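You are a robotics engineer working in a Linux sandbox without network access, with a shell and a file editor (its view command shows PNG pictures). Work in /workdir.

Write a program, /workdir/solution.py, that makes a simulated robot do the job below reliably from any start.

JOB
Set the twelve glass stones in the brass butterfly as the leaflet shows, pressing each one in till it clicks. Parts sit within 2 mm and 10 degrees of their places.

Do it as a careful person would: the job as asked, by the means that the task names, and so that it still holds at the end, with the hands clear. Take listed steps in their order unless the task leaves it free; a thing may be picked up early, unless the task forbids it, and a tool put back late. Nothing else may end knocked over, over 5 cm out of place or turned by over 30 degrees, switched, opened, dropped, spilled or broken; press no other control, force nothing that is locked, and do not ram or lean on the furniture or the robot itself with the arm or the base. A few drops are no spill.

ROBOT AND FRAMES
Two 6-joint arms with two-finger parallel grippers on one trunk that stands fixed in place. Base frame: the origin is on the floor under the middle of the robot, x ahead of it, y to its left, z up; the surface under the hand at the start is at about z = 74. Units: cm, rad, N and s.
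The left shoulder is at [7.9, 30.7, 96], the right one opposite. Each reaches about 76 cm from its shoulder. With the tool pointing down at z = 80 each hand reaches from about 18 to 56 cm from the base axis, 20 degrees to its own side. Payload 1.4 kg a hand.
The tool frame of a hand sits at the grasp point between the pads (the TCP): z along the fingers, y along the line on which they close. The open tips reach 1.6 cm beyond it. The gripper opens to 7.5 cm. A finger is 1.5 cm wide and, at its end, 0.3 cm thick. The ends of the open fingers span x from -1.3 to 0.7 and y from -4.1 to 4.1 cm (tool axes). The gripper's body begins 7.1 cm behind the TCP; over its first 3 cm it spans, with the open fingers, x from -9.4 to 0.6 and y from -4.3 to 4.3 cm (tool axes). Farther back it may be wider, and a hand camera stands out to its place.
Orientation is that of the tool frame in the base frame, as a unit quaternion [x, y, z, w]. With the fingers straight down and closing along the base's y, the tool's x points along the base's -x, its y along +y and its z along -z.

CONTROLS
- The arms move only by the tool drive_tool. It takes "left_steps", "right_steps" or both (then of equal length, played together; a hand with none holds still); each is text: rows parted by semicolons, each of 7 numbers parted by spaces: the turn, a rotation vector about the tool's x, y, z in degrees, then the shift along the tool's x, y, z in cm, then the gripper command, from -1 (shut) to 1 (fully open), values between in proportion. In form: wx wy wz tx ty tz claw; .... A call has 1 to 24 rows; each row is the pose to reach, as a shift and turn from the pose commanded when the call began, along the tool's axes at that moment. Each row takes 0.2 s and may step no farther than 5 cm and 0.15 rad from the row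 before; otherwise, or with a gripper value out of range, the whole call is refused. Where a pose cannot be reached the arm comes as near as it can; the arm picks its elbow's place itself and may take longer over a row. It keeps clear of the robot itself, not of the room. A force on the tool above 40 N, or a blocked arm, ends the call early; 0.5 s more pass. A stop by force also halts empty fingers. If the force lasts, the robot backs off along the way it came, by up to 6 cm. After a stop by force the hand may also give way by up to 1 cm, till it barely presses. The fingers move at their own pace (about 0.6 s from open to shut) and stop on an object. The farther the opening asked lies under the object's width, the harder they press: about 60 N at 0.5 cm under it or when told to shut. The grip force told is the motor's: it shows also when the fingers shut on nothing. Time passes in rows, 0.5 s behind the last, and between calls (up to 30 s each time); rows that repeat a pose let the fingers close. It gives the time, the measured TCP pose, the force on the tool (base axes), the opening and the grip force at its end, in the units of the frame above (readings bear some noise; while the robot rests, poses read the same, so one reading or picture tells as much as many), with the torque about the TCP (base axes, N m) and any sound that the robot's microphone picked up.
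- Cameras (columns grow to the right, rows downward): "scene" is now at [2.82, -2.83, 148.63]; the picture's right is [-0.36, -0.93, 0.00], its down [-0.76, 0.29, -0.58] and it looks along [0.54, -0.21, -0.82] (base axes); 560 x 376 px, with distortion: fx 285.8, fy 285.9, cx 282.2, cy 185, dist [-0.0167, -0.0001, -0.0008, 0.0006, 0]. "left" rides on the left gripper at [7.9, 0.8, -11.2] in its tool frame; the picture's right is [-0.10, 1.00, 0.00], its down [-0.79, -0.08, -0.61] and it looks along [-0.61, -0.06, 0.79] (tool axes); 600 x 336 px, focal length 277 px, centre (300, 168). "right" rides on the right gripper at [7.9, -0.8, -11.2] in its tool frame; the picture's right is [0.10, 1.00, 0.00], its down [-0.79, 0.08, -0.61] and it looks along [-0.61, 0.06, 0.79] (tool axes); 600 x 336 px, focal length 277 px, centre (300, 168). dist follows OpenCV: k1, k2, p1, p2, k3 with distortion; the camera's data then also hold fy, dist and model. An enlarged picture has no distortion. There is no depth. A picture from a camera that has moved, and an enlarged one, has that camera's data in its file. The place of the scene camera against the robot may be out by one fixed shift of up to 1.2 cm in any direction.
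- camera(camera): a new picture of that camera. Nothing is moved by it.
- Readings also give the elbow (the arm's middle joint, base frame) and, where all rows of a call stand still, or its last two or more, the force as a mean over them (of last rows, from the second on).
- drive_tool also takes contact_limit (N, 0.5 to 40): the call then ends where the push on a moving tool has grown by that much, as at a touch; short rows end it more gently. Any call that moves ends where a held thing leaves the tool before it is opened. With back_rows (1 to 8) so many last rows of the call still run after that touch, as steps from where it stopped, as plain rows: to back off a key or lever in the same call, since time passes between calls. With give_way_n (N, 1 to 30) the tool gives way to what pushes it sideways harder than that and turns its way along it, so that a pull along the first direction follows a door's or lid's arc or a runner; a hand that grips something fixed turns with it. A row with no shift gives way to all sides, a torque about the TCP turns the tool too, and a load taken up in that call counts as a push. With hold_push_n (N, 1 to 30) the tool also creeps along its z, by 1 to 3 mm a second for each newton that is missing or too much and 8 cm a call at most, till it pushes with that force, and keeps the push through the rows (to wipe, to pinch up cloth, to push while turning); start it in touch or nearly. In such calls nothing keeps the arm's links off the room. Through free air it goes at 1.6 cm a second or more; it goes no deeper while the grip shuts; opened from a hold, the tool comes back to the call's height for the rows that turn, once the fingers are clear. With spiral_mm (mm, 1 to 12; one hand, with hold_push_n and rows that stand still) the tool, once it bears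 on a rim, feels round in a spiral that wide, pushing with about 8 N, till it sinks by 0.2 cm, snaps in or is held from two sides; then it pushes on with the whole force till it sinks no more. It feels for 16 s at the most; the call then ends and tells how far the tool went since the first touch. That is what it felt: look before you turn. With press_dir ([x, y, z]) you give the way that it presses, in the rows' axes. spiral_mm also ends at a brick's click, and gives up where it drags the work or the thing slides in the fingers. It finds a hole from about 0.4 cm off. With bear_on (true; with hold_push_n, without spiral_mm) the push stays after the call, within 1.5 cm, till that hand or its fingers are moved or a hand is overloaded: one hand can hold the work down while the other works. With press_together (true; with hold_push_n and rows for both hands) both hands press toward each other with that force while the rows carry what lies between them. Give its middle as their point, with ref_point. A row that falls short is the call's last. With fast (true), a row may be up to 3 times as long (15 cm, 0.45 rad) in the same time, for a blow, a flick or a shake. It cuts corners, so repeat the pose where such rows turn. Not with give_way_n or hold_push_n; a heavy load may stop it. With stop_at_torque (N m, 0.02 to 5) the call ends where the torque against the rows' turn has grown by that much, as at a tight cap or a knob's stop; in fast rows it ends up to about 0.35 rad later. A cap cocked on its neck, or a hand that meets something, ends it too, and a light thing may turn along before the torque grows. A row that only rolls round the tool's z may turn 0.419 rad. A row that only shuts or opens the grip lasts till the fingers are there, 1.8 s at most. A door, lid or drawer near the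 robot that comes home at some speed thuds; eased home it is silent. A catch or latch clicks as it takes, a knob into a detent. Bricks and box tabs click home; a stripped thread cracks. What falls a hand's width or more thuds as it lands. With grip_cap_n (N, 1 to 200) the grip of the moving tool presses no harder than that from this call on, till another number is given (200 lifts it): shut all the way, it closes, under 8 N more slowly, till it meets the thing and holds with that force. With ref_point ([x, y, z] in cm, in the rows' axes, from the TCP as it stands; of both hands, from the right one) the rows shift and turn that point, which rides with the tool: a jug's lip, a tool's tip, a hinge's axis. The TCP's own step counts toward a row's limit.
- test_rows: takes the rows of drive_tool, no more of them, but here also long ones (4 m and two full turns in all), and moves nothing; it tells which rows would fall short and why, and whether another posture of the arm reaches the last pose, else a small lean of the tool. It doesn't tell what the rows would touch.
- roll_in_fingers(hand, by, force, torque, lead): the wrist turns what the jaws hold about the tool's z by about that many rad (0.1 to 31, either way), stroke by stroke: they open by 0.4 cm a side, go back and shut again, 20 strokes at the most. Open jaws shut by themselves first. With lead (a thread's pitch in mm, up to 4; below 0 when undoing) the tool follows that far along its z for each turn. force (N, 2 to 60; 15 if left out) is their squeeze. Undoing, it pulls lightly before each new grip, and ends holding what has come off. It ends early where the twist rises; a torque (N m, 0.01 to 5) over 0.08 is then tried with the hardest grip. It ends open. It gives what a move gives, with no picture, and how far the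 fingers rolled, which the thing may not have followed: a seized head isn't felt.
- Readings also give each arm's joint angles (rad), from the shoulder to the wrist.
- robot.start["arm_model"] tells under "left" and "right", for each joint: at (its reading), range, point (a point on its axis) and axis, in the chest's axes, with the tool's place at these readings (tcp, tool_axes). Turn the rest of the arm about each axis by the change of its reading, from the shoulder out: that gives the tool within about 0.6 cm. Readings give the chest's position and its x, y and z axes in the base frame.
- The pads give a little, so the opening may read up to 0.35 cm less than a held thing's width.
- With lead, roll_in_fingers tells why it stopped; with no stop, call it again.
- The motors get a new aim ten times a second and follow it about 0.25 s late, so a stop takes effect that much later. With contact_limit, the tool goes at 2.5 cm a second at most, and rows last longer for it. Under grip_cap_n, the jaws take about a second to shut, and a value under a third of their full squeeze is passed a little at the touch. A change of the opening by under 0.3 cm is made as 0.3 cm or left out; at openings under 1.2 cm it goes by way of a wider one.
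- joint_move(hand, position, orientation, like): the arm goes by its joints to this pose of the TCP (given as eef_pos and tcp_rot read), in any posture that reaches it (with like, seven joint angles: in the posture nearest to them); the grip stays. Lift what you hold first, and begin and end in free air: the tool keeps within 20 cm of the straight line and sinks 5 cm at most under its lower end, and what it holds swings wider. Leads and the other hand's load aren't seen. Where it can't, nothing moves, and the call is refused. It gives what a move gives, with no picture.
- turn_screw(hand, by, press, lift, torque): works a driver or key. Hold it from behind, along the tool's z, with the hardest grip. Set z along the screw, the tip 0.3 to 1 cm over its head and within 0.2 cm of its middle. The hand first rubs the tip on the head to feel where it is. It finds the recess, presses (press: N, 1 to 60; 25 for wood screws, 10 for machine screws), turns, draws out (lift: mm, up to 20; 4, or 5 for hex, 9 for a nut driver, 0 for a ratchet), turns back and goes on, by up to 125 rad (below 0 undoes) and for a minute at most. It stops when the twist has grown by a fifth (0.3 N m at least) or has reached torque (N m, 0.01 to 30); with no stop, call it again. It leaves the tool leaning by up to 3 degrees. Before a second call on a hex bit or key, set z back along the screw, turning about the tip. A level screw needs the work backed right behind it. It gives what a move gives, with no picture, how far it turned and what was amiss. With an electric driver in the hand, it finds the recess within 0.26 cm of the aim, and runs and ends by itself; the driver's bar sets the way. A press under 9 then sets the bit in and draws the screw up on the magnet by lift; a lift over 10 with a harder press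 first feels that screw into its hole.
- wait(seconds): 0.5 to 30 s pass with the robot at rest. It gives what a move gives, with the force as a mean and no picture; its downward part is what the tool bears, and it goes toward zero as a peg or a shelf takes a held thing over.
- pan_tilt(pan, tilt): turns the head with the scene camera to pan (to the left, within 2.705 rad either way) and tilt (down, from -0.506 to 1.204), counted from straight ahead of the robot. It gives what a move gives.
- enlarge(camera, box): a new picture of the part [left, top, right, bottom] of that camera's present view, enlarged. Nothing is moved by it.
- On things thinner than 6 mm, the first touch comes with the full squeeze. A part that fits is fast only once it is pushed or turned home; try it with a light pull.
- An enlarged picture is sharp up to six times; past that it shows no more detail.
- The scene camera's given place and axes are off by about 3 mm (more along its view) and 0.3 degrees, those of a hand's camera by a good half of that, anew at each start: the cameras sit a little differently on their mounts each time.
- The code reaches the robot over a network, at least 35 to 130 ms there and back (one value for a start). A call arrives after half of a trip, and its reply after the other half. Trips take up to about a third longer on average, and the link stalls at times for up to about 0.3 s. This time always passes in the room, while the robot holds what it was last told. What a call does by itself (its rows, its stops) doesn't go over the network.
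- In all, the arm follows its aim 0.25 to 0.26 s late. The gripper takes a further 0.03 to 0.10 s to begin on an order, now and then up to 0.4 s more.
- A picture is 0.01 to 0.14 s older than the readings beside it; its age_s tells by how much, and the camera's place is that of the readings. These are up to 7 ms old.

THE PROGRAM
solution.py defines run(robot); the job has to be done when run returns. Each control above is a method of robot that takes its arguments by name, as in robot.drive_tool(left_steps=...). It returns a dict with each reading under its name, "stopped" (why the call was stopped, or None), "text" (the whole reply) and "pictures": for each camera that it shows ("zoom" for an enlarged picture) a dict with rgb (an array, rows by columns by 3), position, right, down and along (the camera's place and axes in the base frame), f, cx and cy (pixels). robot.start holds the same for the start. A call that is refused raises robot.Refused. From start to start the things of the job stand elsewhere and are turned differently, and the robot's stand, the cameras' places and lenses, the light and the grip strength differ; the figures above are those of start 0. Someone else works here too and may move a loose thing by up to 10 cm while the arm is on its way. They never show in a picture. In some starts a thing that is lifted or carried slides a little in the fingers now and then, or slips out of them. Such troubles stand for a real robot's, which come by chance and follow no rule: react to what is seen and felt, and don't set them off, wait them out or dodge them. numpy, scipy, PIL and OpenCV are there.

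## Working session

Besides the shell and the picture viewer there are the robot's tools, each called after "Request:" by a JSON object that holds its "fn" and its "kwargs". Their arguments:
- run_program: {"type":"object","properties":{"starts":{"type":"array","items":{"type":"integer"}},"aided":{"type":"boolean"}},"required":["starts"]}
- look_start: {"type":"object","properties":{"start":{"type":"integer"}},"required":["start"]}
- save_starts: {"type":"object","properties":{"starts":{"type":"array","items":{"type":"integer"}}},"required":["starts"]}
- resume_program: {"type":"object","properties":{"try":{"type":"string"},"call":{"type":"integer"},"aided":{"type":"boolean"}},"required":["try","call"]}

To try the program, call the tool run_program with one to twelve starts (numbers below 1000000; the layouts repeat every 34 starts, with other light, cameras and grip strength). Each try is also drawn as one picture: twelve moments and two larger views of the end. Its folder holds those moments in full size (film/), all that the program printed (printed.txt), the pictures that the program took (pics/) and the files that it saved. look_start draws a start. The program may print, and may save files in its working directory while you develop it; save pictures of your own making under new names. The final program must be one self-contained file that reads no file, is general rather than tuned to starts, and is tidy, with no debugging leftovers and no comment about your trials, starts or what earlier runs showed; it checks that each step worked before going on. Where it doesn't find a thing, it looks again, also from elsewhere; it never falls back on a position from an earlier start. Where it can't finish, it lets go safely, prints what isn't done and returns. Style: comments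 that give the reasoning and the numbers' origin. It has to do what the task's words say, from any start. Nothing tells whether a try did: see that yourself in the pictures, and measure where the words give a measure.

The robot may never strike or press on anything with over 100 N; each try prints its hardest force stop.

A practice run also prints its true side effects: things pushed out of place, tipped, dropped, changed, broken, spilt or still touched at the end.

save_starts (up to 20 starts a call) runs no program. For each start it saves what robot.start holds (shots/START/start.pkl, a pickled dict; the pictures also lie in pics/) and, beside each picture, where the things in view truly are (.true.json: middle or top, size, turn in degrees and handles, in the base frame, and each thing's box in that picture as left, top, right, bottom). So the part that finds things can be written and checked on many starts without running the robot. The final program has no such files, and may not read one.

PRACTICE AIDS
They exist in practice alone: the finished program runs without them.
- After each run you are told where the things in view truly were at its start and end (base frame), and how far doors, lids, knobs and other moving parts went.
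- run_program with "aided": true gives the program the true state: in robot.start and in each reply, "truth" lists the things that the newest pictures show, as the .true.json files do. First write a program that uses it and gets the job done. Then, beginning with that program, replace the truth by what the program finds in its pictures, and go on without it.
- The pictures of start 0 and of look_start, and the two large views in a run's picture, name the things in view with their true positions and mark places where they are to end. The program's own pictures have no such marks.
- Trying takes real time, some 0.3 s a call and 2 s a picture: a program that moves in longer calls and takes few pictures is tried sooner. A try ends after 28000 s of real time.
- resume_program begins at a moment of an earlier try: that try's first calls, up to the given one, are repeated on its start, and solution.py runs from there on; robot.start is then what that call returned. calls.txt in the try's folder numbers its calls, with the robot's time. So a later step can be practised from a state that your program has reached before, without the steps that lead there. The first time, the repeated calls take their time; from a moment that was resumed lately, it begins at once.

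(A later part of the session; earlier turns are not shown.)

```bash
cd /workdir; cat src/40_arm.py src/50_bench.py
```

```text
# ---------------------------------------------------------------- an arm

def hand_turn(heading, lean):
    """Fingers down, leaning out along heading (the camera's side goes down), closing across it."""
    return rot(Z * heading) @ rot(-Y * lean) @ np.diag([-1., 1, -1])


def between(a, b, share):
    return Pose(a.R @ rot(share * rotvec(a.R.T @ b.R)), a.p + share * (b.p - a.p))


def eased(count):
    """Shares of a move, row by row, that slow down towards its end."""
    return np.sin(np.arange(1, count + 1) / count * np.pi / 2)


class Trouble(Exception):
    """A step has not gone as planned, so things have to be looked at afresh."""


class Arm:
    UPPER, FORE, ELBOW, WRIST, HAND = 26.41, 25.22, .24, 7.39, np.array([4.4, 0, 16.64])
    LOW = np.array([-2.55, -1.5, .3, -1.5, -1.5, -2.02])
    HIGH = np.array([2.55, 2.02, 3.0, 1.5, 1.5, 2.02])
    SPRING = np.array([8000, 8000, 8000, 1000, 1000, 1000])   # N cm per rad
    SLACK = np.array([.0042, .014, .008, .007, .0065, .009])

    def __init__(self, robot, side):
        self.robot, self.side, self.sign = robot, side, 1 if side == 'right' else -1
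        self.base = np.array([6, -30 * self.sign, 96])
        self.offsets, self.shift, self.mount = np.zeros(6), np.zeros(3), Pose()
        self.calibrated = self.parked = self.clicked = False
        self.read(robot.start)
        self.aim, self.opening = self.q.copy(), 7.5
        self.lens = View(robot.start['pictures'][side])
        self.camera = self.nominal(self.q).inv @ self.lens.pose

    # -- kinematics

    def nominal(self, q):
        out = np.array([np.cos(q[0]), np.sin(q[0]), 0])
        across = np.array([-out[1], out[0], 0])
        upper, fore, wrist = (np.sin(t) * out + np.cos(t) * Z for t in (q[1], q[1] + q[2] - self.ELBOW, q[1:4].sum()))
        z = np.cos(q[4]) * wrist + np.sin(q[4]) * across
        x = np.cross(across, wrist)
        x = np.cos(q[5]) * x + np.sin(q[5]) * np.cross(z, x)
        R = np.stack([x, np.cross(z, x), z], 1)
        return Pose(R, self.base + 2 * out + self.UPPER * upper + self.FORE * fore + self.WRIST * wrist + R @ self.HAND)

    def tool(self, q):
        return self.nominal(q + self.offsets).moved(self.shifted(q))

    def shifted(self, q):
        """The constant part of the error, which fades as the elbow straightens and cannot produce it."""
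        outward = abs(self.shift[0] * np.cos(q[0]) + self.shift[1] * np.sin(q[0]))
        return self.shift * min(1, 3.9 * np.sin((q[2] - self.ELBOW) / 2) / max(outward, .01))

    @property
    def pose(self):
        return self.tool(self.q)

    def solve(self, pose):
        """The joints for this tool pose, and by how much (rad) they stay inside their limits."""
        shift = self.shift
        for _ in range(4):
            q, margin = self.joints(pose.moved(-shift))
            shift, last = self.shifted(q), shift
            if norm(shift - last) < .01:
                break
        return q, margin

    def joints(self, pose):
        x, _, z = pose.R.T
        centre = pose.p - pose.R @ self.HAND - self.base
        azimuth = np.arctan2(centre[1], centre[0])
        out = np.array([np.cos(azimuth), np.sin(azimuth), 0])
        across = np.array([-out[1], out[0], 0])
        wrist = unit(z - (z @ across) * across)
        reach = centre - self.WRIST * wrist - 2 * out
        cosine = (reach @ reach - self.UPPER ** 2 - self.FORE ** 2) / (2 * self.UPPER * self.FORE)
        bend = np.arccos(np.clip(cosine, -1, 1))
        shoulder = np.arctan2(reach @ out, reach[2]) - np.arctan2(self.FORE * np.sin(bend), self.UPPER + self.FORE * np.cos(bend))
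        pitch = np.arctan2(wrist @ out, wrist[2]) % (2 * np.pi) - shoulder - bend - self.ELBOW
        level = np.cross(across, wrist)
        q = np.array([azimuth, shoulder, bend + self.ELBOW, pitch, np.arcsin(np.clip(z @ across, -1, 1)),
                      np.arctan2(x @ np.cross(z, level), x @ level)]) - self.offsets
        margin = min(np.min(q - self.LOW), np.min(self.HIGH - q)) - max(0, cosine - 1)
        return np.clip(q, self.LOW, self.HIGH), margin

    def effort(self, pose):
        """How awkward this tool pose is: 0 at ease, about 3 at the arm's limits, infinity beyond them."""
        q, margin = self.solve(pose)
        if margin < .06:
            return np.inf
        cramped = -self.body_room(q)
        lean = -np.arcsin(pose.R[2, 0])
        return (1.5 * ramp(q[2], 1.1, .4) + ramp(margin, .3, .06) + .15 * q[5] ** 2 + 1.5 * (lean - 15 * DEG) ** 2
                + (np.inf if cramped > 3 else max(0, cramped + 2)))

    def body_room(self, q):
        """Roughly how far the hand stays from the robot: its front ledge up to z = 88, its trunk above."""
        x, y, z = self.nominal(q)(np.r_[HAND_BODY, [TIP]]).T
        return np.maximum(np.minimum(x - 12, np.maximum(x - 17, z - 88)), np.abs(y) - 42).min()

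    def jacobian(self, q, point):
        """Turn and shift (rows) of a point of the tool for a unit turn of each joint (columns)."""
        pose = self.tool(q)
        near = [self.tool(q + 1e-4 * e) for e in np.eye(6)]
        return np.array([np.r_[rotvec(p.R @ pose.R.T), p(point) - pose(point)] for p in near]).T / 1e-4

    # -- moving

    def read(self, reply):
        j = reply[self.side + '_joint angles']
        q = np.array([self.sign * j[0], j[1], j[3], j[4], self.sign * (np.pi / 2 - j[5]), self.sign * j[6]])
        # The tool's position is read more finely than the joints, so it trims them.
        miss = np.array(reply[self.side + '_eef_pos']) - self.nominal(q).p
        self.q = q + np.linalg.lstsq(self.jacobian(q, np.zeros(3))[3:], miss, rcond=.1)[0]
        self.width, self.reply = reply[self.side + '_grip_width'], reply
        self.clicked |= any(sound in str(reply.get('heard')) for sound in ('snap', 'click'))

    def rows(self, aims):
        start = self.nominal(self.aim).inv
        steps = [start @ self.nominal(aim) for aim in aims]
        return {self.side + '_steps': ';'.join(
            ' '.join(f'{v:.4f}' for v in (*rotvec(step.R) / DEG, *step.p, self.opening / 3.75 - 1)) for step in steps)}

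    def allows(self, path):
        """Whether the robot, which knows its own body best, would go along these postures."""
        picked = np.linspace(0, len(path) - 1, min(len(path), 24)).round().astype(int)
        return 'fall short' not in self.robot.test_rows(**self.rows([path[i] for i in picked]))['text']

    def drive(self, aims, opening=None):
        """Play joint aims, one a row; steps too long for a row are divided."""
        self.opening = self.opening if opening is None else float(np.clip(opening, 0, 7.5))
        rows, last = [], self.aim
        for aim in aims:
            a, b = self.nominal(last), self.nominal(aim)
            count = int(max(norm(b.p - a.p) / 4, norm(rotvec(a.R.T @ b.R)) / .12, np.abs(aim - last).max() / .15)) + 1
            rows += [last + (aim - last) * (i + 1) / count for i in range(count)]
            last = aim
        for first in range(0, len(rows), 24):
            self.read(self.robot.drive_tool(**self.rows(rows[first:first + 24])))
            self.aim = rows[first:first + 24][-1]
            if self.reply['stopped']:
                self.aim = self.q.copy()
                raise Trouble(self.reply['stopped'])
            if 'hand out of reach' in self.reply['text']:
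                # The robot's command is now unknown; a move to where the tool stands makes it known again.
                here = self.nominal(self.q)
                self.aim = self.q.copy()
                self.read(self.robot.joint_move(hand=self.side, position=here.p.tolist(),
                                                orientation=Rotation.from_matrix(here.R).as_quat().tolist()))
                raise Trouble('out of reach')

    def follow(self, path, opening=None):
        """Go along joint postures; each joint is aimed ahead by what its friction holds back."""
        path = np.array([self.q, *path])
        ahead = self.SLACK * np.tanh((path[1:] - path[np.maximum(np.arange(len(path) - 1) - 3, 0)]) / .002)
        self.drive(path[1:] + ahead, opening)

    def line(self, goal, step=1.5, opening=None):
        """Go straight to goal at about step cm a row."""
        start = self.pose
        count = int(1.57 * max(norm(goal.p - start.p) / step, norm(rotvec(start.R.T @ goal.R)) / .07)) + 2
        self.follow([self.solve(between(start, goal, share))[0] for share in eased(count)], opening)

    def route(self, goal, height):
        """Postures from above the present place to above goal, with the TCP at this height or more."""
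        start, end = (self.solve(pose.moved(Z * max(0, height - pose.p[2])))[0] for pose in (self.pose, goal))
        path = []
        for share in eased(int(np.abs(end - start).max() / .07) + 2):
            q = start + share * (end - start)
            for _ in range(3):
                q[1] -= max(0, height - self.tool(q).p[2]) / 50
            path.append(q)
        return path

    def travel(self, goal, height, opening=None):
        path = self.route(goal, height)
        if self.pose.p[2] < height - .5:
            self.line(self.pose.moved(Z * (height - self.pose.p[2])), 2)
        self.follow(path, opening)
        if goal.p[2] < height:
            self.line(goal, 1.5)

    def settle(self, goal, point=TIP, within=(.15, .05, .07), tries=6):
        """Bring the tool's point to its place in goal: within so many cm (radial, across, up)."""
        last = np.zeros(6)
        for attempt in range(tries + 1):
            pose = self.pose
            error = np.r_[rotvec(goal.R @ pose.R.T), goal(point) - pose(point)]
            axes = rot(Z * self.q[0]).T
            bad = np.abs(axes @ error[3:]) > within
            if attempt == tries or not (bad.any() or abs(error[2]) > .008 or norm(error[:2]) > .03):
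                return not bad.any()
            # Elbow and wrist pitch jump by millimetres when they break free, so they rest while the
            # radial error is small; the other four joints creep finely.
            free = np.ones(6) if bad[0] or norm(error[:2]) > .03 else np.array([1, 1, 0, 0, 1, 1])
            weigh = np.diag([3, 3, 10, 1 if free.all() else 0, 1, 1]) @ np.kron(np.eye(2), axes)
            J = weigh @ self.jacobian(self.q, point) * free
            change = np.linalg.solve(J.T @ J + np.diag([.5, .5, 5, 5, 5, .5]), J.T @ weigh @ error)
            way = np.sign(change) * (np.abs(change) > .0004)
            lead = np.where(way * last > 0, way * np.clip(way * (self.aim - self.q), .7 * self.SLACK, 2.5 * self.SLACK),
                            way * .85 * self.SLACK)
            self.ease_to(self.q + change + lead)
            last = way

    def pushing(self, goal, force, point):
        """The aim at which the joint springs hold the tool at goal while its point exerts force (N)."""
        q = self.solve(goal)[0]
        return q + self.jacobian(q, point)[3:].T @ force / self.SPRING

    def ease_to(self, aim):
        self.drive([self.aim + (aim - self.aim) * share for share in eased(4)])

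    def grip(self, opening):
        self.drive([self.aim] * 2, opening)

    # -- looking

    def look(self, point=None, half=None):
        """A hand picture, whole or so many cm to each side of point, placed in the world."""
        box = zoom_box(self.lens, self.pose @ self.mount @ self.camera, point, half)
        view = View(self.robot.enlarge(camera=self.side, box=box)['pictures']['zoom'])
        view.pose = self.pose @ self.mount @ self.nominal(self.q).inv @ view.pose
        return view


def zoom_box(lens, pose, point, half):
    """The part of a camera's picture, in its own proportions, that shows half cm round point."""
    if point is None:
        return [0, 0, *map(int, lens.size)]
    lens.pose = pose
    reach = lens.size / 2 * np.clip(half * lens.scale(point) / (lens.size[1] / 2), 1 / 6, 1)
    middle = np.clip(lens.project(point), reach, lens.size - reach)
    return [int(round(v)) for v in (*(middle - reach), *(middle + reach))]


# ---------------------------------------------------------------- the bench: what is where, and safe moves

class Stone:
    """A loose stone and about where its middle is."""

    def __init__(self, shape, middle):
        self.shape, self.middle = shape, middle
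        self.moves = self.attempts = 0   # how often it has been put down, and tried in a bezel


class Bench:
    """Places are kept as the scene camera sees them; each arm learns to go by those."""

    def __init__(self, robot):
        self.robot, self.butterfly = robot, Butterfly()
        self.shapes = {kind: Shape(kind) for kind in PLANS}
        self.arms = [Arm(robot, 'right'), Arm(robot, 'left')]
        self.level, self.lens, self.fly, self.chart = 74., None, None, None
        self.loose, self.done, self.failures = [], set(), []

    def outline(self, fly):
        return fly(lifted(self.butterfly.outline, 0))

    def seat(self, bezel):
        return self.fly(BEZELS[bezel][1])

    # -- the scene camera

    def look(self, point=None, half=None):
        box = zoom_box(self.lens, self.lens.pose, point, half)
        return View(self.robot.enlarge(camera='scene', box=box)['pictures']['zoom'])

    def find_butterfly(self, view):
        """The pose of the largest butterfly-shaped patch of brass in the view, or None."""
        grid = np.stack(np.meshgrid(np.arange(15, 90, .5), np.arange(-60, 50, .5), [self.level]), -1)[:, :, 0]
        brass = ramp(brassness(view.sample(view.project(grid))), .35, .55)
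        guesses = []
        for yaw in np.arange(0, 360, 5) * DEG:
            shape = np.zeros((71, 71), np.float32)
            cv2.fillPoly(shape, [np.int32(self.butterfly.outline @ rot(Z * yaw)[:2, :2].T * 2 + 35.5)], 1)
            template = (2 * shape - cv2.dilate(shape, np.ones((7, 7)))) / shape.sum()
            _, best, _, (column, row) = cv2.minMaxLoc(cv2.matchTemplate(brass, template, cv2.TM_CCORR))
            guesses.append((best, Pose(rot(Z * yaw), grid[row + 35, column + 35] + Z * PLATE)))
        best, pose = max(guesses, key=lambda guess: guess[0])
        # Its apparent size gives the table's height the first time; after that the height is kept.
        doubt = firm([.003, .003, .1], [1.5, 1.5, .001 if self.chart else 1.5])
        pose, support, _ = self.butterfly.fit([self.look(pose.p, 13)], pose, (1.2, .8, .5, .3, .2, .15, .15), doubt)
        note('butterfly', round(best, 2), int(support), pose.p, rotvec(pose.R)[2] / DEG)
        return Pose(rot(Z * rotvec(pose.R)[2]), pose.p) if best > .45 and support > 80 else None

    def survey(self):
        """With the arms out of the way, find the butterfly, the free ground and the loose stones."""
        for arm in self.arms:
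            self.park(arm)
        # The first way of the head takes in the table between the arms; the others are for a second look.
        for pan, tilt in ((-.22, 1), (.25, .9), (-.6, .9)):
            if self.lens is None:
                self.robot.pan_tilt(pan=pan, tilt=tilt)
                self.lens = View(self.robot.camera(camera='scene')['pictures']['scene'])
            whole = self.look()
            fly = self.find_butterfly(whole)
            if fly:
                break
            self.lens = None
        else:
            raise Trouble('the butterfly is not to be seen')
        self.fly, self.level = fly, fly.p[2] - PLATE
        views = [whole] + [self.look(np.array([x, y, self.level]), 12) for x in (26, 43, 61) for y in (-38, -10, 18)]
        self.chart, self.loose = Chart(views, self.level, self.outline(fly)), []
        self.gather(self.chart.blobs(views), self.look, sure=.6)

    def lacking(self, kind):
        return (sum(other == kind and bezel not in self.done for bezel, (other, _) in enumerate(BEZELS))
                > sum(stone.shape.kind == kind for stone in self.loose))

    def gather(self, blobs, look, sure):
        """Take the best blobs for the stones not yet found; those under sure must stand a close look."""
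        for strength, kind, place in blobs:
            middle, shape = np.r_[place, self.level + 1], self.shapes[kind]
            known = [stone.middle for stone in self.loose] + [self.seat(bezel) for bezel in self.done]
            if self.lacking(kind) and all(norm(place - other[:2]) > 1.2 for other in known):
                if strength > sure or shape.find(look(middle, 3), middle, .8)[1] > .5:
                    self.loose.append(Stone(shape, middle))
                    note('  stone', kind, place, round(strength, 2))

    def search(self, kind):
        """Look for a missing stone with the hand cameras, first along the strip that the robot's front hides."""
        for x in (27, 42):
            for arm in self.arms:
                for y in (-42, -24, -6):
                    goal = Pose(hand_turn(arm.sign * 80 * DEG, 0), [x, y * arm.sign, self.level + 15])
                    if arm.effort(goal) < np.inf:
                        self.take_up(arm)
                        self.go(arm, goal, 7.5)
                        views = [arm.look()]
                        self.gather(Chart(views, self.level, self.outline(self.fly)).blobs(views), arm.look, sure=1)
                        if not self.lacking(kind):
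                            return

    # -- the hand cameras

    def see_butterfly(self, views, pivot=np.zeros(3), rough=False):
        """The butterfly as this posture of the arm has it, and the support for that."""
        if not rough:
            return self.butterfly.fit(views, self.fly, (.7, .45, .28, .2, .12, .08), firm([.01, .01, .05], .5), pivot)[:2]
        reaches = (2, 1.5, 1, .7, .5, .28, .2, .12, .1)
        fits = [self.butterfly.fit(views, self.fly.moved([x, y, 0]), reaches, firm(.07, 1.5))[:2]
                for x, y in ((0, 0), (2, 0), (-2, 0), (0, 2), (0, -2))]
        return max(fits, key=lambda fit: fit[1])

    def calibrate(self, arm):
        """Learn the errors of the arm's joints from views of the butterfly, and its camera's from the fingers."""
        sights, views = [], []
        toward = self.fly.p - arm.base
        bearing, out = np.arctan2(toward[1], toward[0]), unit(toward * [1, 1, 0])
        for turn, lean, back, height in ((0, 20, 8, 16), (-45, 25, 4, 10), (0, 35, 16, 11), (45, 25, 4, 10), (0, 5, 7, 9)):
            goal = Pose(hand_turn(bearing + turn * DEG, lean * DEG))
            goal.p = self.fly.p - out * back + Z * height - goal.R[:, 2] * [5, 5, 0]
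            while arm.solve(goal)[1] < .2 and (goal.p - arm.base) @ out > 25:
                goal.p -= out
            goal.p[2] += max(0, 4 - self.relief().room(goal(np.r_[HAND_BODY, hand_points(0, 7.5)])))
            self.go(arm, goal, 7.5)
            view = arm.look()
            seen, support = self.see_butterfly([view], rough=True)
            view.pose = arm.camera
            views.append(view)
            if support > 120:
                sights.append((arm.q, self.fly @ seen.inv @ arm.pose @ arm.mount))
            arm.mount = see_fingers(views, arm.width).inv

            def misses(x):
                arm.offsets, arm.shift = x[:6], x[6:]
                pairs = [(arm.tool(q) @ arm.mount, true) for q, true in sights]
                return np.concatenate([np.r_[rotvec(a.R @ b.R.T) / .003, (a.p - b.p) / .15] for a, b in pairs]
                                      + [x[:6] / [.012, .012, .012, .04, .04, .04], x[6:] / .7])

            best = least_squares(misses, np.r_[arm.offsets, arm.shift], loss='soft_l1')
            arm.offsets, arm.shift = best.x[:6], best.x[6:]
        note('calibrated', arm.side, len(sights), (best.x[:6] / DEG).round(1), best.x[6:], arm.mount.p, np.abs(best.fun[:-9]).max().round(1) if sights else '')
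        # A sight that disagrees by ten times the usual scatter means that the butterfly was moved meanwhile.
        if len(sights) < 4 or np.abs(best.fun[:-9]).max() > 10:
            arm.offsets, arm.shift = np.zeros(6), np.zeros(3)
            raise Trouble('the hand camera does not find the butterfly where it was')
        arm.calibrated = True

    # -- moving

    def relief(self, without=None):
        chart = self.chart
        heights = chart.heights.copy()
        for stone in self.loose:
            paint(heights, stone.middle[:2] + polygon(16, 1, 1) * (stone.shape.radius + .2), 0)
        ground = paint(np.float32(chart.board) * BOARD, self.outline(self.fly), PLATE)
        for bezel, (kind, seat) in enumerate(BEZELS):
            paint(ground, self.fly(lifted(grown(PLANS[kind], GAP + WALL), 0) + seat), PLATE + RIM)
            paint(ground, self.fly(lifted(grown(PLANS[kind], -.1), 0) + seat), PLATE + TALL * (bezel in self.done))
        heights = np.maximum(heights, ground)
        for stone in self.loose:
            if stone is not without:
                top = read_chart(ground, stone.middle) + TALL + .5
                ring = stone.middle[:2] + polygon(16, 1, 1) * stone.shape.radius
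                heights = np.maximum(heights, paint(np.zeros_like(heights), ring, float(top)))
        return Relief(heights + self.level)

    def passage(self, arm, goal):
        """The lowest height at which the arm can swing to goal, so that a stone that slips has not far to fall."""
        if not self.chart:
            return self.level + 18
        relief, points = self.relief(), np.r_[HAND_BODY, hand_points(0, 5), [TIP + .8 * Z]]
        margin = 1.3 if arm.calibrated else 4
        cramped = min(0, arm.body_room(arm.q), arm.body_room(arm.solve(goal)[0]))
        for height in self.level + np.arange(4, 22, 1.):
            if all(relief.room(arm.tool(q)(points)) > margin and arm.body_room(q) >= cramped
                   for q in arm.route(goal, height)):
                break
        return height

    def can_go(self, arm, goal):
        return arm.allows(arm.route(goal, self.passage(arm, goal)) + [arm.solve(goal)[0]])

    def go(self, arm, goal, opening=None):
        arm.parked = False
        arm.travel(goal, self.passage(arm, goal), opening)

    def park(self, arm):
        """Put the arm out to its side, where it neither hides the table nor meets the other arm."""
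        if not arm.parked:
            self.go(arm, Pose(hand_turn(-1.1 * arm.sign, 0), [18, -55 * arm.sign, 98]))
            arm.parked = True

    def take_up(self, arm):
        """Make this the arm that works."""
        for other in self.arms:
            if other is not arm:
                self.park(other)
        if not arm.calibrated:
            self.calibrate(arm)
```

```bash
cd /workdir; cat src/60_job.py
```

```text
# ---------------------------------------------------------------- taking and putting down stones

GIRDLE = Z * .56          # the middle of a stone's upright sides
LEANS = np.arange(-36, 47, 4.1) * DEG   # beyond these the gripper's body or its camera meets the table
PLAY = 1.1                # how much wider than a stone the fingers are opened


def grip_pose(lean, height):
    """The tool closing along y, its pads centred over the origin and their lowest point at this height."""
    R = hand_turn(0, lean)
    middle = np.array([np.interp(lean / DEG, [-35, -20, 0, 45], [-.9, -.55, .05, .6]), 0, TIP[2]])
    lowest = min((R @ TIP)[2], (R @ (TIP - 1.2 * X))[2])
    return Pose(R, [-(R @ middle)[0], 0, height - lowest])


def tilt_of(R):
    return np.arccos(np.clip(R[2, 2], -1, 1)) / DEG


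def unrest(shape, R):
    """The work left when a stone is let go like this: none upright, one turn on its side, two on its crown.

    Up to about 40 degrees its weight lies over its foot, so that it drops upright.
    """
    height = -((shape.corners - MIDDLE) @ R[2]).min()
    return np.interp(tilt_of(R), [0, 15, 28, 45, 90, 102, 125, 180], [0, .3, 2, 8, 10, 12, 18, 20]) + 2 * height


class Hands(Bench):
    def __init__(self, robot):
        super().__init__(robot)
        self.load = None                # (arm, stone, its pose in the tool's frame) while one is held
        self.reserved = np.zeros(CELLS.shape[:2], np.uint8)

    def distance(self, arm, point):
        return norm((point - arm.base)[:2])

    def bearing(self, arm, point):
        return np.arctan2(point[1] - arm.base[1], point[0] - arm.base[0])

    def arm_for(self, point):
        """The right arm, unless the point is well out for it and nearer to the left."""
        right, left = self.arms
        return right if self.distance(right, point) < max(56, self.distance(left, point) + 2) else left

    def first_allowed(self, arm, options):
        """Of options (cost, tool pose, ...) the cheapest that the robot agrees to go to."""
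        options = sorted((option for option in options if option[0] < np.inf), key=lambda option: option[0])
        return next((option for option in options[:40] if self.can_go(arm, option[1])), None)

    # -- looking at a stone

    def hover(self, arm, stone):
        """Bring the camera to 16 cm from the stone, with the fingers above it and out of the line of sight."""
        relief, fingers, options = self.relief(stone), hand_points(5, 5), []
        for turn in np.arange(-105, 106, 15) * DEG:
            for lean in LEANS[::2]:
                R = hand_turn(self.bearing(arm, stone.middle) + turn, lean)
                for height in (3.5, 6):
                    pose = Pose(R, stone.middle + Z * height - R @ (TIP + Z - X))
                    options.append((arm.effort(pose) + relief.cost(pose.moved(-Z), fingers) + height / 3, pose))
        option = self.first_allowed(arm, options)
        if option:
            self.go(arm, option[1], 5)
        return option

    def identify(self, stone, view):
        shape = stone.shape
        pose, score = shape.find(view, stone.middle, 1.5)
        colour = likeness(shape.kind, view.sample(view.project(pose(shape.points * .6 + MIDDLE * .4))[None]), view.ground)
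        note(' found', shape.kind, pose(MIDDLE), 'tilt %.0f score %.2f colour %.2f' % (tilt_of(pose.R), score, colour.mean()), truth(self, shape.kind, pose(MIDDLE)))
        if score < .45 or colour.mean() < .3:
            raise Trouble(f'the {shape.kind} stone is not where it was seen')
        return pose

    def see_held(self, arm, shape, held, view, benefit):
        """The stone's pose in the fingers and its score; it differs from held only for so much benefit."""
        view = copy.copy(view)
        view.pose = arm.mount @ arm.camera
        shown = np.abs(held(shape.points)[:, 1]) < arm.width / 2 - .08   # the pads hide the rest
        fits = [shape.fit(view, held, (), None, shown)]
        fits.append(shape.fit(view, held, (.3, .2, .12, .08, .06, .06), firm(.05, .3), shown))
        # Between the pads it can have slid along them and turned about the line on which they close.
        chance, slid = np.random.default_rng(0), []
        for _ in range(40):
            pose = held.turned(Y * chance.normal(0, .22), held(MIDDLE)).moved(chance.normal(0, [.25, .02, .25]))
            slid.append(shape.fit(view, pose, (.25, .15, .1, .07, .06), firm([.04, .1, .04], [.3, .05, .3]), shown))
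        ranks = [fits[0][1] + benefit, fits[1][1]] + [score - .2 for _, score in slid]
        return (fits + slid)[np.argmax(ranks)]

    # -- planning

    def seating(self, arm, shape, held, bezel, relief):
        """The cost and the pose on the butterfly of the best way to set a stone that is held like this."""
        width = shape.width(held.R[1])
        fingers, best = hand_points(width, width + PLAY), (np.inf, None)
        if held.inv(fingers)[:, 2].min() < RIM + .12:   # the fingers would land on the rim first
            return best
        for twin in shape.twins:
            place = twin.moved(BEZELS[bezel][1])
            pose = self.fly @ place @ held.inv
            cost = 1.5 * arm.effort(pose)
            if cost < best[0]:
                best = min(best, (cost + relief.cost(pose.moved(.15 * Z), fingers), place), key=lambda way: way[0])
        return best

    def grasps(self, arm, stone, pose, bezel):
        """All ways to take the stone, as (cost, tool pose, opening), counting the work that each leaves."""
        shape, relief = stone.shape, self.relief(stone)
        error = relief.error(pose(np.r_[shape.points, shape.corners]))
        tilt, leaves, options = tilt_of(pose.R), {}, []
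        axes = [(side, 0) for side in shape.sides] + [(Z, 1), (-Z, 1)]
        if shape.kind == 'green' and 55 < tilt < 125:   # on its side it offers only its corners
            axes += [(corner, 0) for corner in unit(lifted(shape.plan, 0))]
        for axis, penalty in axes:
            closing = pose.R @ axis
            if abs(closing[2]) > np.sin(32 * DEG):
                continue
            # The fingers close level and turn the stone's faces square to them.
            level = unit(closing * [1, 1, 0])
            squared = pose.turned(np.cross(closing, level) * 1.03, pose(GIRDLE))
            up = Z if 55 < tilt < 125 or axis[2] else squared.R[:, 2] * np.sign(squared.R[2, 2])
            up = unit(up - (up @ level) * level)
            frame = Pose(np.stack([np.cross(level, up), level, up], 1), pose(MIDDLE if axis[2] else GIRDLE))
            width = shape.width(axis)
            opening = max(width, 2 * np.abs((pose(shape.corners) - frame.p) @ level).max()) + PLAY
            fingers = hand_points(width, opening)
            penalty += 6 * closing[2] ** 2 + (shape.kind == 'purple') * (width > 2) + (shape.kind == 'black') * (width > 2) * .5
            slant = np.arcsin(frame.R[2, 0])
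            # An upright stone is taken high enough to clear the rim; others are taken round their middle.
            for lean, shallow in itertools.product(LEANS, (0, .17)):
                tool = frame @ grip_pose(lean - slant, shallow - .35 * (tilt > 55))
                cost = penalty + 6 * shallow + arm.effort(tool)
                if cost < np.inf:
                    cost += relief.cost(tool.moved(-error * Z), fingers)
                if cost < np.inf:
                    held = tool.inv @ squared
                    key = tuple(np.round(np.r_[held.R[:, 2], held(MIDDLE), width], 2))
                    if key not in leaves:
                        leaves[key] = 4 + 2 * stone.moves + min(unrest(shape, hand_turn(0, other) @ held.R)
                                                                + 1.5 * (other - 15 * DEG) ** 2 for other in LEANS)
                        if bezel is not None:
                            leaves[key] = min(leaves[key], self.seating(arm, shape, held, bezel, relief)[0])
                    cost += 2 * sum(norm(tool.p - old.p) < 1.5 and norm(rotvec(tool.R @ old.R.T)) < .5 for old in self.failures)
                    options.append((cost + leaves[key], tool, opening, held))
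        return options

    def resting_places(self, arm, stone, then):
        """Free spots on the table or the board, within easy reach of this arm and of the arm then."""
        taken = paint(self.reserved.copy(), self.outline(self.fly), 1)
        for other in self.loose:
            if other is not stone:
                paint(taken, other.middle[:2] + polygon(16, 1, 1) * other.shape.radius, 1)
        spots = []
        for ground, height in ((self.chart.table & ~self.chart.board, 0), (self.chart.board, BOARD)):
            room = cv2.distanceTransform(np.pad(ground & ~taken, 1), cv2.DIST_L2, 5)[1:-1, 1:-1] / FINE
            grid = np.s_[::2 * FINE, ::2 * FINE]
            for place, free in zip(CELLS[grid][room[grid] > 2.5], room[grid][room[grid] > 2.5]):
                spot = np.r_[place, self.level + height]
                cost = (abs(self.distance(arm, spot) - 40) / 6 + max(0, self.distance(then, spot) - 48) / 2
                        + max(0, 32 - spot[0]) / 4 + max(0, 5 - free) + norm(spot - arm.pose.p) / 30)
                spots.append((cost, spot))
        chosen = []
        for cost, spot in sorted(spots, key=lambda spot: spot[0]):
            if len(chosen) < 12 and all(norm(spot - other) > 3.5 for _, other in chosen):
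                chosen.append((cost, spot))
        return chosen

    # -- acting

    def pick(self, arm, stone, bezel):
        """Take the stone; False if this arm has no way to."""
        shape = stone.shape
        self.take_up(arm)
        if not self.hover(arm, stone):
            return False
        pose = self.identify(stone, arm.look(stone.middle, 3.2))
        for _ in range(3):
            stone.middle = pose(MIDDLE)
            options = []
            for cost, tool, opening, held in self.grasps(arm, stone, pose, bezel):
                rise = pose(shape.corners)[:, 2].max() + .8 - tool([TIP, TIP - 1.2 * X])[:, 2].min()
                options.append((cost, tool, opening, held, rise))
            option = self.first_allowed(arm, options)
            if not option:
                return False
            cost, tool, opening, held, rise = option
            note('  grasp cost %.1f lean %.0f q' % (cost, -np.arcsin(tool.R[2, 0]) / DEG), arm.solve(tool)[0], 'width %.1f' % shape.width(held.R[1]))
            # A second look from just above the grasp leaves little to the arm's errors.
            self.go(arm, tool.moved(Z * rise), opening)
            arm.settle(tool.moved(Z * rise), within=(.3, .15, .3), tries=2)
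            view = arm.look(stone.middle, 3.2)
            again, score = shape.fit(view, pose, (.4, .3, .2, .12, .08, .06), firm(.08, .5))
            note('  again', again(MIDDLE) - pose(MIDDLE), 'tilt %.0f score %.2f' % (tilt_of(again.R), score))
            if score > .7 and norm(rotvec(again.R @ pose.R.T)) < 12 * DEG:
                break
            again = self.identify(stone, view)
            twin = min((again @ twin for twin in shape.twins), key=lambda twin: norm(rotvec(twin.R @ pose.R.T)))
            if norm(rotvec(twin.R @ pose.R.T)) < 12 * DEG:
                again = twin
                break
            pose = again
        else:
            raise Trouble(f'the views of the {shape.kind} stone disagree')
        tool = tool.turned(Z * rotvec(again.R @ pose.R.T)[2] * (len(shape.twins) < 16), pose(GIRDLE))
        tool = tool.moved(again(GIRDLE) - pose(GIRDLE))
        self.failures.append(tool)
        arm.line(tool, .4)
        arm.settle(tool)
        held = arm.pose.inv @ tool @ held
        held.p[1] -= held(MIDDLE)[1]
        arm.grip(0)
        note('  width %.2f' % arm.width, arm.pose(TIP) - tool(TIP))
        if arm.width < 1:
            raise Trouble(f'the fingers missed the {shape.kind} stone')
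        self.load = arm, stone, held
        arm.line(arm.pose.moved(Z * 2.5))
        self.check_load(arm.look((arm.pose @ held)(MIDDLE), 3), -1)
        self.failures.pop()
        return True

    def check_load(self, view, benefit):
        arm, stone, held = self.load
        if arm.width < 1:
            raise Trouble(f'the {stone.shape.kind} stone has slipped out')
        seen, score = self.see_held(arm, stone.shape, held, view, benefit)
        note('  held', rel(held, seen), 'score %.2f' % score)
        if score < .4:
            raise Trouble(f'the {stone.shape.kind} stone does not sit in the fingers as it should')
        self.load = arm, stone, seen

    def put_down(self, then=None):
        """Put the held stone on a free spot, as nearly upright as the hand can lean."""
        arm, stone, held = self.load
        shape, relief, fingers = stone.shape, self.relief(stone), hand_points(arm.width, arm.width + PLAY)
        leans = sorted(LEANS, key=lambda lean: unrest(shape, hand_turn(0, lean) @ held.R) + 1.5 * (lean - 15 * DEG) ** 2)
        for lean in leans:
            upright = tilt_of(hand_turn(0, lean) @ held.R) < 35
            options = []
            for cost, spot in self.resting_places(arm, stone, then if upright and then else arm):
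                for turn in np.arange(-90, 91, 30) * DEG:
                    R = hand_turn(self.bearing(arm, spot) + turn, lean)
                    lowest = min((held(shape.corners) @ R[2]).min(), (fingers @ R[2]).min() - .1)
                    tool = Pose(R, spot - R @ held(MIDDLE) * [1, 1, 0] - lowest * Z)
                    # A stone that needs another turn needs room for the hand to lean both ways.
                    later = [] if upright else [Pose(rot(Z * (self.bearing(arm, spot) + turn)), spot) @ grip_pose(other, .4)
                                                for other in LEANS[[1, -2]]]
                    options.append((cost + arm.effort(tool) + relief.cost(tool.moved(.2 * Z), fingers)
                                    + sum(min(5, arm.effort(pose) + relief.cost(pose, fingers)) for pose in later), tool))
            option = self.first_allowed(arm, options)
            if option:
                break
        else:
            raise Trouble('there is no room to put a stone down')
        tool = option[1]
        note('  put down at', (tool @ held)(MIDDLE), 'lean %.0f tilt %.0f cost %.1f' % (lean / DEG, tilt_of(tool.R @ held.R), option[0]))
        self.go(arm, tool.moved(Z * 1.2))
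        # 3 N bend the joints by about 0.8 cm, more than the doubt about the ground's height.
        arm.follow([arm.pushing(tool.moved(Z * up), -force * Z, held(MIDDLE))
                    for up, force in ((.9, 0), (.6, 0), (.3, 0), (0, 0), (0, 1), (0, 2), (0, 2.5), (0, 2.5))])
        stone.middle, stone.moves = (arm.pose @ held)(MIDDLE), stone.moves + 1
        self.release(arm)

    def release(self, arm):
        self.load = None
        arm.ease_to(arm.q)
        arm.grip(arm.width + PLAY)
        arm.line(arm.pose.moved(Z * 3), .8)

    def move(self, stone, bezel=None):
        """Take the stone and set it in the bezel if this grip allows it; else put it down in a better way."""
        setter = self.arm_for(stone.middle if bezel is None else self.seat(bezel))
        first = setter if self.distance(setter, stone.middle) < 57 else self.arm_for(stone.middle)
        for arm in sorted(self.arms, key=lambda arm: arm is not first):
            if self.distance(arm, stone.middle) < 69 and self.pick(arm, stone, bezel):
                if bezel is None or not self.insert(bezel):
                    self.put_down(setter)
                return
        raise Trouble(f'neither hand can get at the {stone.shape.kind} stone')


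# ---------------------------------------------------------------- the job

class Job(Hands):
    def sight(self, arm, bezel, views):
        """The butterfly's pose as the arm, standing where it does, has to take it."""
        seat = BEZELS[bezel][1]
        fly, support = self.see_butterfly(views, seat)
        note('  sight', int(support), fly(seat) - self.fly(seat), (rotvec(fly.R @ self.fly.R.T) / DEG).round(1))
        if support < 100:
            raise Trouble('the butterfly is not where it was seen')
        self.fly = Pose(rot(Z * rotvec(fly.R)[2]), np.r_[fly.p[:2], self.fly.p[2]])
        return fly

    def insert(self, bezel):
        """Set the held stone and press it till it clicks; False, with the stone still held, if that fails."""
        arm, stone, held = self.load
        shape = stone.shape
        for attempt in range(5):
            cost, place = self.seating(arm, shape, self.load[2], bezel, self.relief(stone))
            if cost > 5 + 2 * stone.moves + unrest(shape, np.eye(3)):
                note('  no seating', cost)
                return False
            above = (self.fly @ place).moved(Z * 1.2) @ self.load[2].inv
            if attempt:
                arm.line(above, .5)
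            else:
                note('  seating cost %.1f lean %.0f q' % (cost, -np.arcsin(above.R[2, 0]) / DEG), arm.solve(above)[0])
                self.go(arm, above)
            views = [arm.look(), arm.look(self.seat(bezel) + Z, 4)]
            self.check_load(views[1], .25)
            seat = self.sight(arm, bezel, views) @ place
            arm.clicked = False
            if not self.work_in(arm, shape, self.load[2], seat, self.leads(arm, stone, seat)):
                continue
            self.press(arm, seat @ self.load[2].inv, self.load[2].p)
            note('  attempt', attempt, 'clicked', arm.clicked)
            if arm.clicked:
                self.done.add(bezel)
                self.loose.remove(stone)
                self.release(arm)
                return True
        return False

    def leads(self, arm, stone, seat):
        stone.attempts += 1
        ways = [rot(Z * (arm.q[0] + turn * DEG)) @ X for turn in (180, 90, 0, -90)]
        return np.roll(ways, 1 - stone.attempts, 0)

    def work_in(self, arm, shape, held, seat, leads):
        """Bring the stone into its bezel as one does by hand: one corner first, against the wall, then flat.

        The bezel leaves 0.05 cm of play and the arm errs by up to 0.15. Tilted by 0.2 rad and held back by
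        0.25 cm, the corner surely lands inside; the forces are low enough not to drag the butterfly far.
        """
        relief, normals = self.relief(self.load[1]), side_normals(shape.plan)
        outward = lifted(unit(normals + np.roll(normals, 1, 0)), 0) @ seat.R.T
        slope = min(.2, .27 / shape.radius) if shape.kind == 'black' else .2
        for lead in leads:
            k = np.argmax(outward @ lead)
            way, corner = outward[k], np.r_[shape.plan[k], 0]

            def at(tilt, back, up):
                return seat.turned(np.cross(Z, way) * slope * tilt, seat(corner)).moved(Z * up - way * .25 * back) @ held.inv

            if arm.effort(at(1, 1, .4)) + relief.cost(at(1, 1, .6), hand_points(arm.width, arm.width)) < 6:
                break
        else:
            slope = 0
        arm.line(at(1, 1, RIM + .15), .4)
        arm.settle(at(1, 1, RIM + .15), held(corner), (.12, .06, .12), 4)
        path = [(at(1, 1, up), 0 * Z) for up in (RIM + .1, RIM, RIM - .1)]
        path += [(at(1, 1, .15), -force * Z) for force in (.7, 1.4)]
        path += [(at(1, 1 - share, .15), 1.5 * (share * way - Z)) for share in (.3, .6, 1)]
        path += [(at(1, 0, .15), 1.5 * (rot(Z * turn * DEG) @ way - Z)) for turn in (30, 60, 30, -30, -60, -30, 0)]
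        path += [(at(1 - share, 0, .15 * (1 - share)), (1.5 - .5 * share) * way - 1.5 * (1 + share) * Z)
                 for share in (.2, .4, .6, .8, 1, 1)]
        path += [(at(0, 0, 0), -3 * Z)] * 2
        arm.follow([arm.pushing(pose, force, held.p) for pose, force in path])
        return True

    def press(self, arm, tool, point):
        """Press ever harder till the stone clicks: push fits take up to 25 N, and the robot stops at 40."""
        for force in (10, 16, 22, 28):
            if not arm.clicked:
                aim = arm.pushing(tool, -force * Z, point)
                arm.ease_to(aim + arm.SLACK * np.tanh((aim - arm.q) / .02))
                note('   press', force, arm.clicked, arm.reply[arm.side + '_force'], arm.pose(point) - tool(point))
        arm.ease_to(arm.q)

    def set_stone(self, bezel, attempt):
        """One step towards a stone in this bezel; True once it is there."""
        kind, seat = BEZELS[bezel][0], self.seat(bezel)
        if not any(stone.shape.kind == kind for stone in self.loose):
            self.search(kind)
        stone = min((stone for stone in self.loose if stone.shape.kind == kind), default=None,
                    key=lambda stone: norm(stone.middle - seat) - 100 * stone.moves)
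        if not stone:
            raise Trouble(f'no {kind} stone is to be seen')
        # Other stones must leave room for the fingers, and more room if that was not enough.
        for other in self.loose:
            if other is not stone and norm((other.middle - seat)[:2]) < (
                    other.shape.radius + stone.shape.radius + 1.8 + 2 * max(0, stone.moves - 1)):
                note(' clearing', other.shape.kind)
                self.move(other)
                return False
        self.move(stone, bezel)
        return bezel in self.done

    # -- moving the butterfly

    def span(self, fly):
        """How far the farthest bezel lies from the arm that is nearer to it."""
        seats = fly([seat for _, seat in BEZELS])
        return np.min([norm((seats - arm.base)[:, :2]) for arm in self.arms], 0).max()

    def sweep(self, target):
        swept = np.zeros_like(self.reserved)
        for share in np.linspace(0, 1, 8):
            paint(swept, self.outline(between(self.fly, target, share)), 1)
        return swept

    def in_the_way(self, target):
        new = self.sweep(target) & ~cv2.dilate(self.sweep(self.fly), disc(.4))
        room = cv2.distanceTransform(1 - new, cv2.DIST_L2, 5) / FINE
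        return [stone for stone in self.loose if read_chart(room, stone.middle) < stone.shape.radius + .6]

    def bring_near(self, attempt):
        """Draw a far butterfly nearer: beyond 60 cm the hand has to lean by over 30 degrees to get there."""
        blocked = cv2.dilate(self.chart.board | self.chart.things | 1 - self.chart.top, disc(.8))
        options = [(self.span(self.fly), self.fly)]
        for x, y, turn in itertools.product(np.arange(-12, 1), np.arange(-12, 13), (-15, 0, 15)):
            target = self.fly.turned(Z * turn * DEG, self.fly.p).moved([x, y, 0])
            cost = max(57, self.span(target)) + .15 * np.hypot(x, y) + .02 * abs(turn)
            if cost < options[0][0] and not any(read_chart(blocked, self.outline(between(self.fly, target, share))).any()
                                                for share in (1, .7, .4)):
                options.append((cost, target))
        options = sorted(options, key=lambda option: option[0])[:60]
        cost, target = min(options, key=lambda option: option[0] + .3 * len(self.in_the_way(option[1])))
        note('span %.1f -> %.1f' % (self.span(self.fly), self.span(target)), target.p - self.fly.p, 'turn %.0f' % (rotvec(target.R @ self.fly.R.T)[2] / DEG), [s.shape.kind for s in self.in_the_way(target)])
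        if self.span(self.fly) < max(60, self.span(target) + 1.5):
            return True
        self.reserved = self.sweep(target)
        for stone in self.in_the_way(target):
            self.move(stone)
        self.reserved[:] = 0
        self.drag(target)
        return False

    def put_back(self, attempt):
        """The butterfly ends where it lay, well within the 5 cm and 30 degrees allowed."""
        note('off home', self.fly.p - self.home.p)
        if norm(self.fly.p - self.home.p) < 3.5 and norm(rotvec(self.fly.R @ self.home.R.T)) < 20 * DEG:
            return True
        self.drag(self.home)
        return False

    def drag(self, target):
        """Slide the butterfly to target, holding it by the outer walls of a bezel."""
        relief, options = self.relief(), []
        for arm, (bezel, (kind, seat)) in itertools.product(self.arms, enumerate(BEZELS)):
            for side, lean in itertools.product(self.shapes[kind].sides, np.array([10, 20, 30]) * DEG):
                grip = Pose(np.stack([np.cross(side, Z), side, Z], 1), seat) @ grip_pose(lean, 0)
                width = self.shapes[kind].width(side) + 2 * (GAP + WALL)
                # A wide bezel near the middle holds the butterfly best against turning.
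                cost = (arm.effort(self.fly @ grip) + arm.effort(target @ grip) + norm(seat) / 10 - width / 3
                        + 2 * (kind == 'purple') + (arm is not self.arms[0]))
                if cost < np.inf:
                    cost += relief.cost((self.fly @ grip).moved(.2 * Z), hand_points(width + .8, width + PLAY)) / 2
                options.append((cost, arm, bezel, grip, width))
        cost, arm, bezel, grip, width = min(options, key=lambda option: option[0])
        note(' drag by', BEZELS[bezel][0], arm.side, 'cost %.1f' % cost)
        if cost == np.inf:
            raise Trouble('no bezel can be taken hold of')
        self.take_up(arm)
        self.go(arm, (self.fly @ grip).moved(2.2 * Z), width + PLAY)
        tool = self.sight(arm, bezel, [arm.look(), arm.look(self.seat(bezel), 4)]) @ grip
        arm.line(tool.moved(.5 * Z), .4)
        arm.settle(tool.moved(.5 * Z))
        arm.follow([arm.pushing(tool.moved(Z * up), -force * Z, TIP) for up, force in ((.3, 0), (.1, 0), (0, 1), (0, 2), (0, 2))])
        arm.grip(width - .5)
        note('  width %.2f of %.2f' % (arm.width, width))
        if abs(arm.width - width) < .35:
            goal = (target @ grip).moved(Z * (tool.p[2] - (target @ grip).p[2]))
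            count = int(max(norm(goal.p - tool.p) / .3, norm(rotvec(goal.R @ tool.R.T)) / .02)) + 2
            arm.follow([arm.pushing(between(tool, goal, share), -1.5 * Z, TIP) for share in np.linspace(0, 1, count)])
        self.release(arm)
        self.survey()

    # -- the whole

    def let_go(self):
        """After trouble: put down what is held, and lift the hands off whatever they touch."""
        for arm in self.arms:
            if self.load and self.load[0] is arm and arm.width > 1:
                try:
                    self.put_down()
                except (Trouble, self.robot.Refused) as trouble:
                    print(trouble)
            elif arm.pose.p[2] < self.level + 5:
                self.release(arm)
        self.load = None

    def persist(self, step, tries):
        """Repeat step till it says that it is done, looking afresh after any trouble."""
        for attempt in range(tries):
            try:
                if self.stale:
                    self.let_go()
                    self.survey()
                    self.stale = False
                if step(attempt):
                    return True
            except (Trouble, self.robot.Refused) as trouble:
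                print(f'Looking afresh: {trouble}.')
                self.stale = True
        return False

    def run(self):
        self.stale = True
        if not self.persist(lambda attempt: True, 2):
            print('Not done: the butterfly was not found.')
            return
        self.home = self.fly
        self.persist(self.bring_near, 4)
        for bezel, (kind, _) in enumerate(BEZELS):
            note('== bezel', bezel, kind)
            if not self.persist(functools.partial(self.set_stone, bezel), 14):
                print(f'Not done: a {kind} stone is not set.')
        self.stale = True
        self.persist(self.put_back, 4)
```

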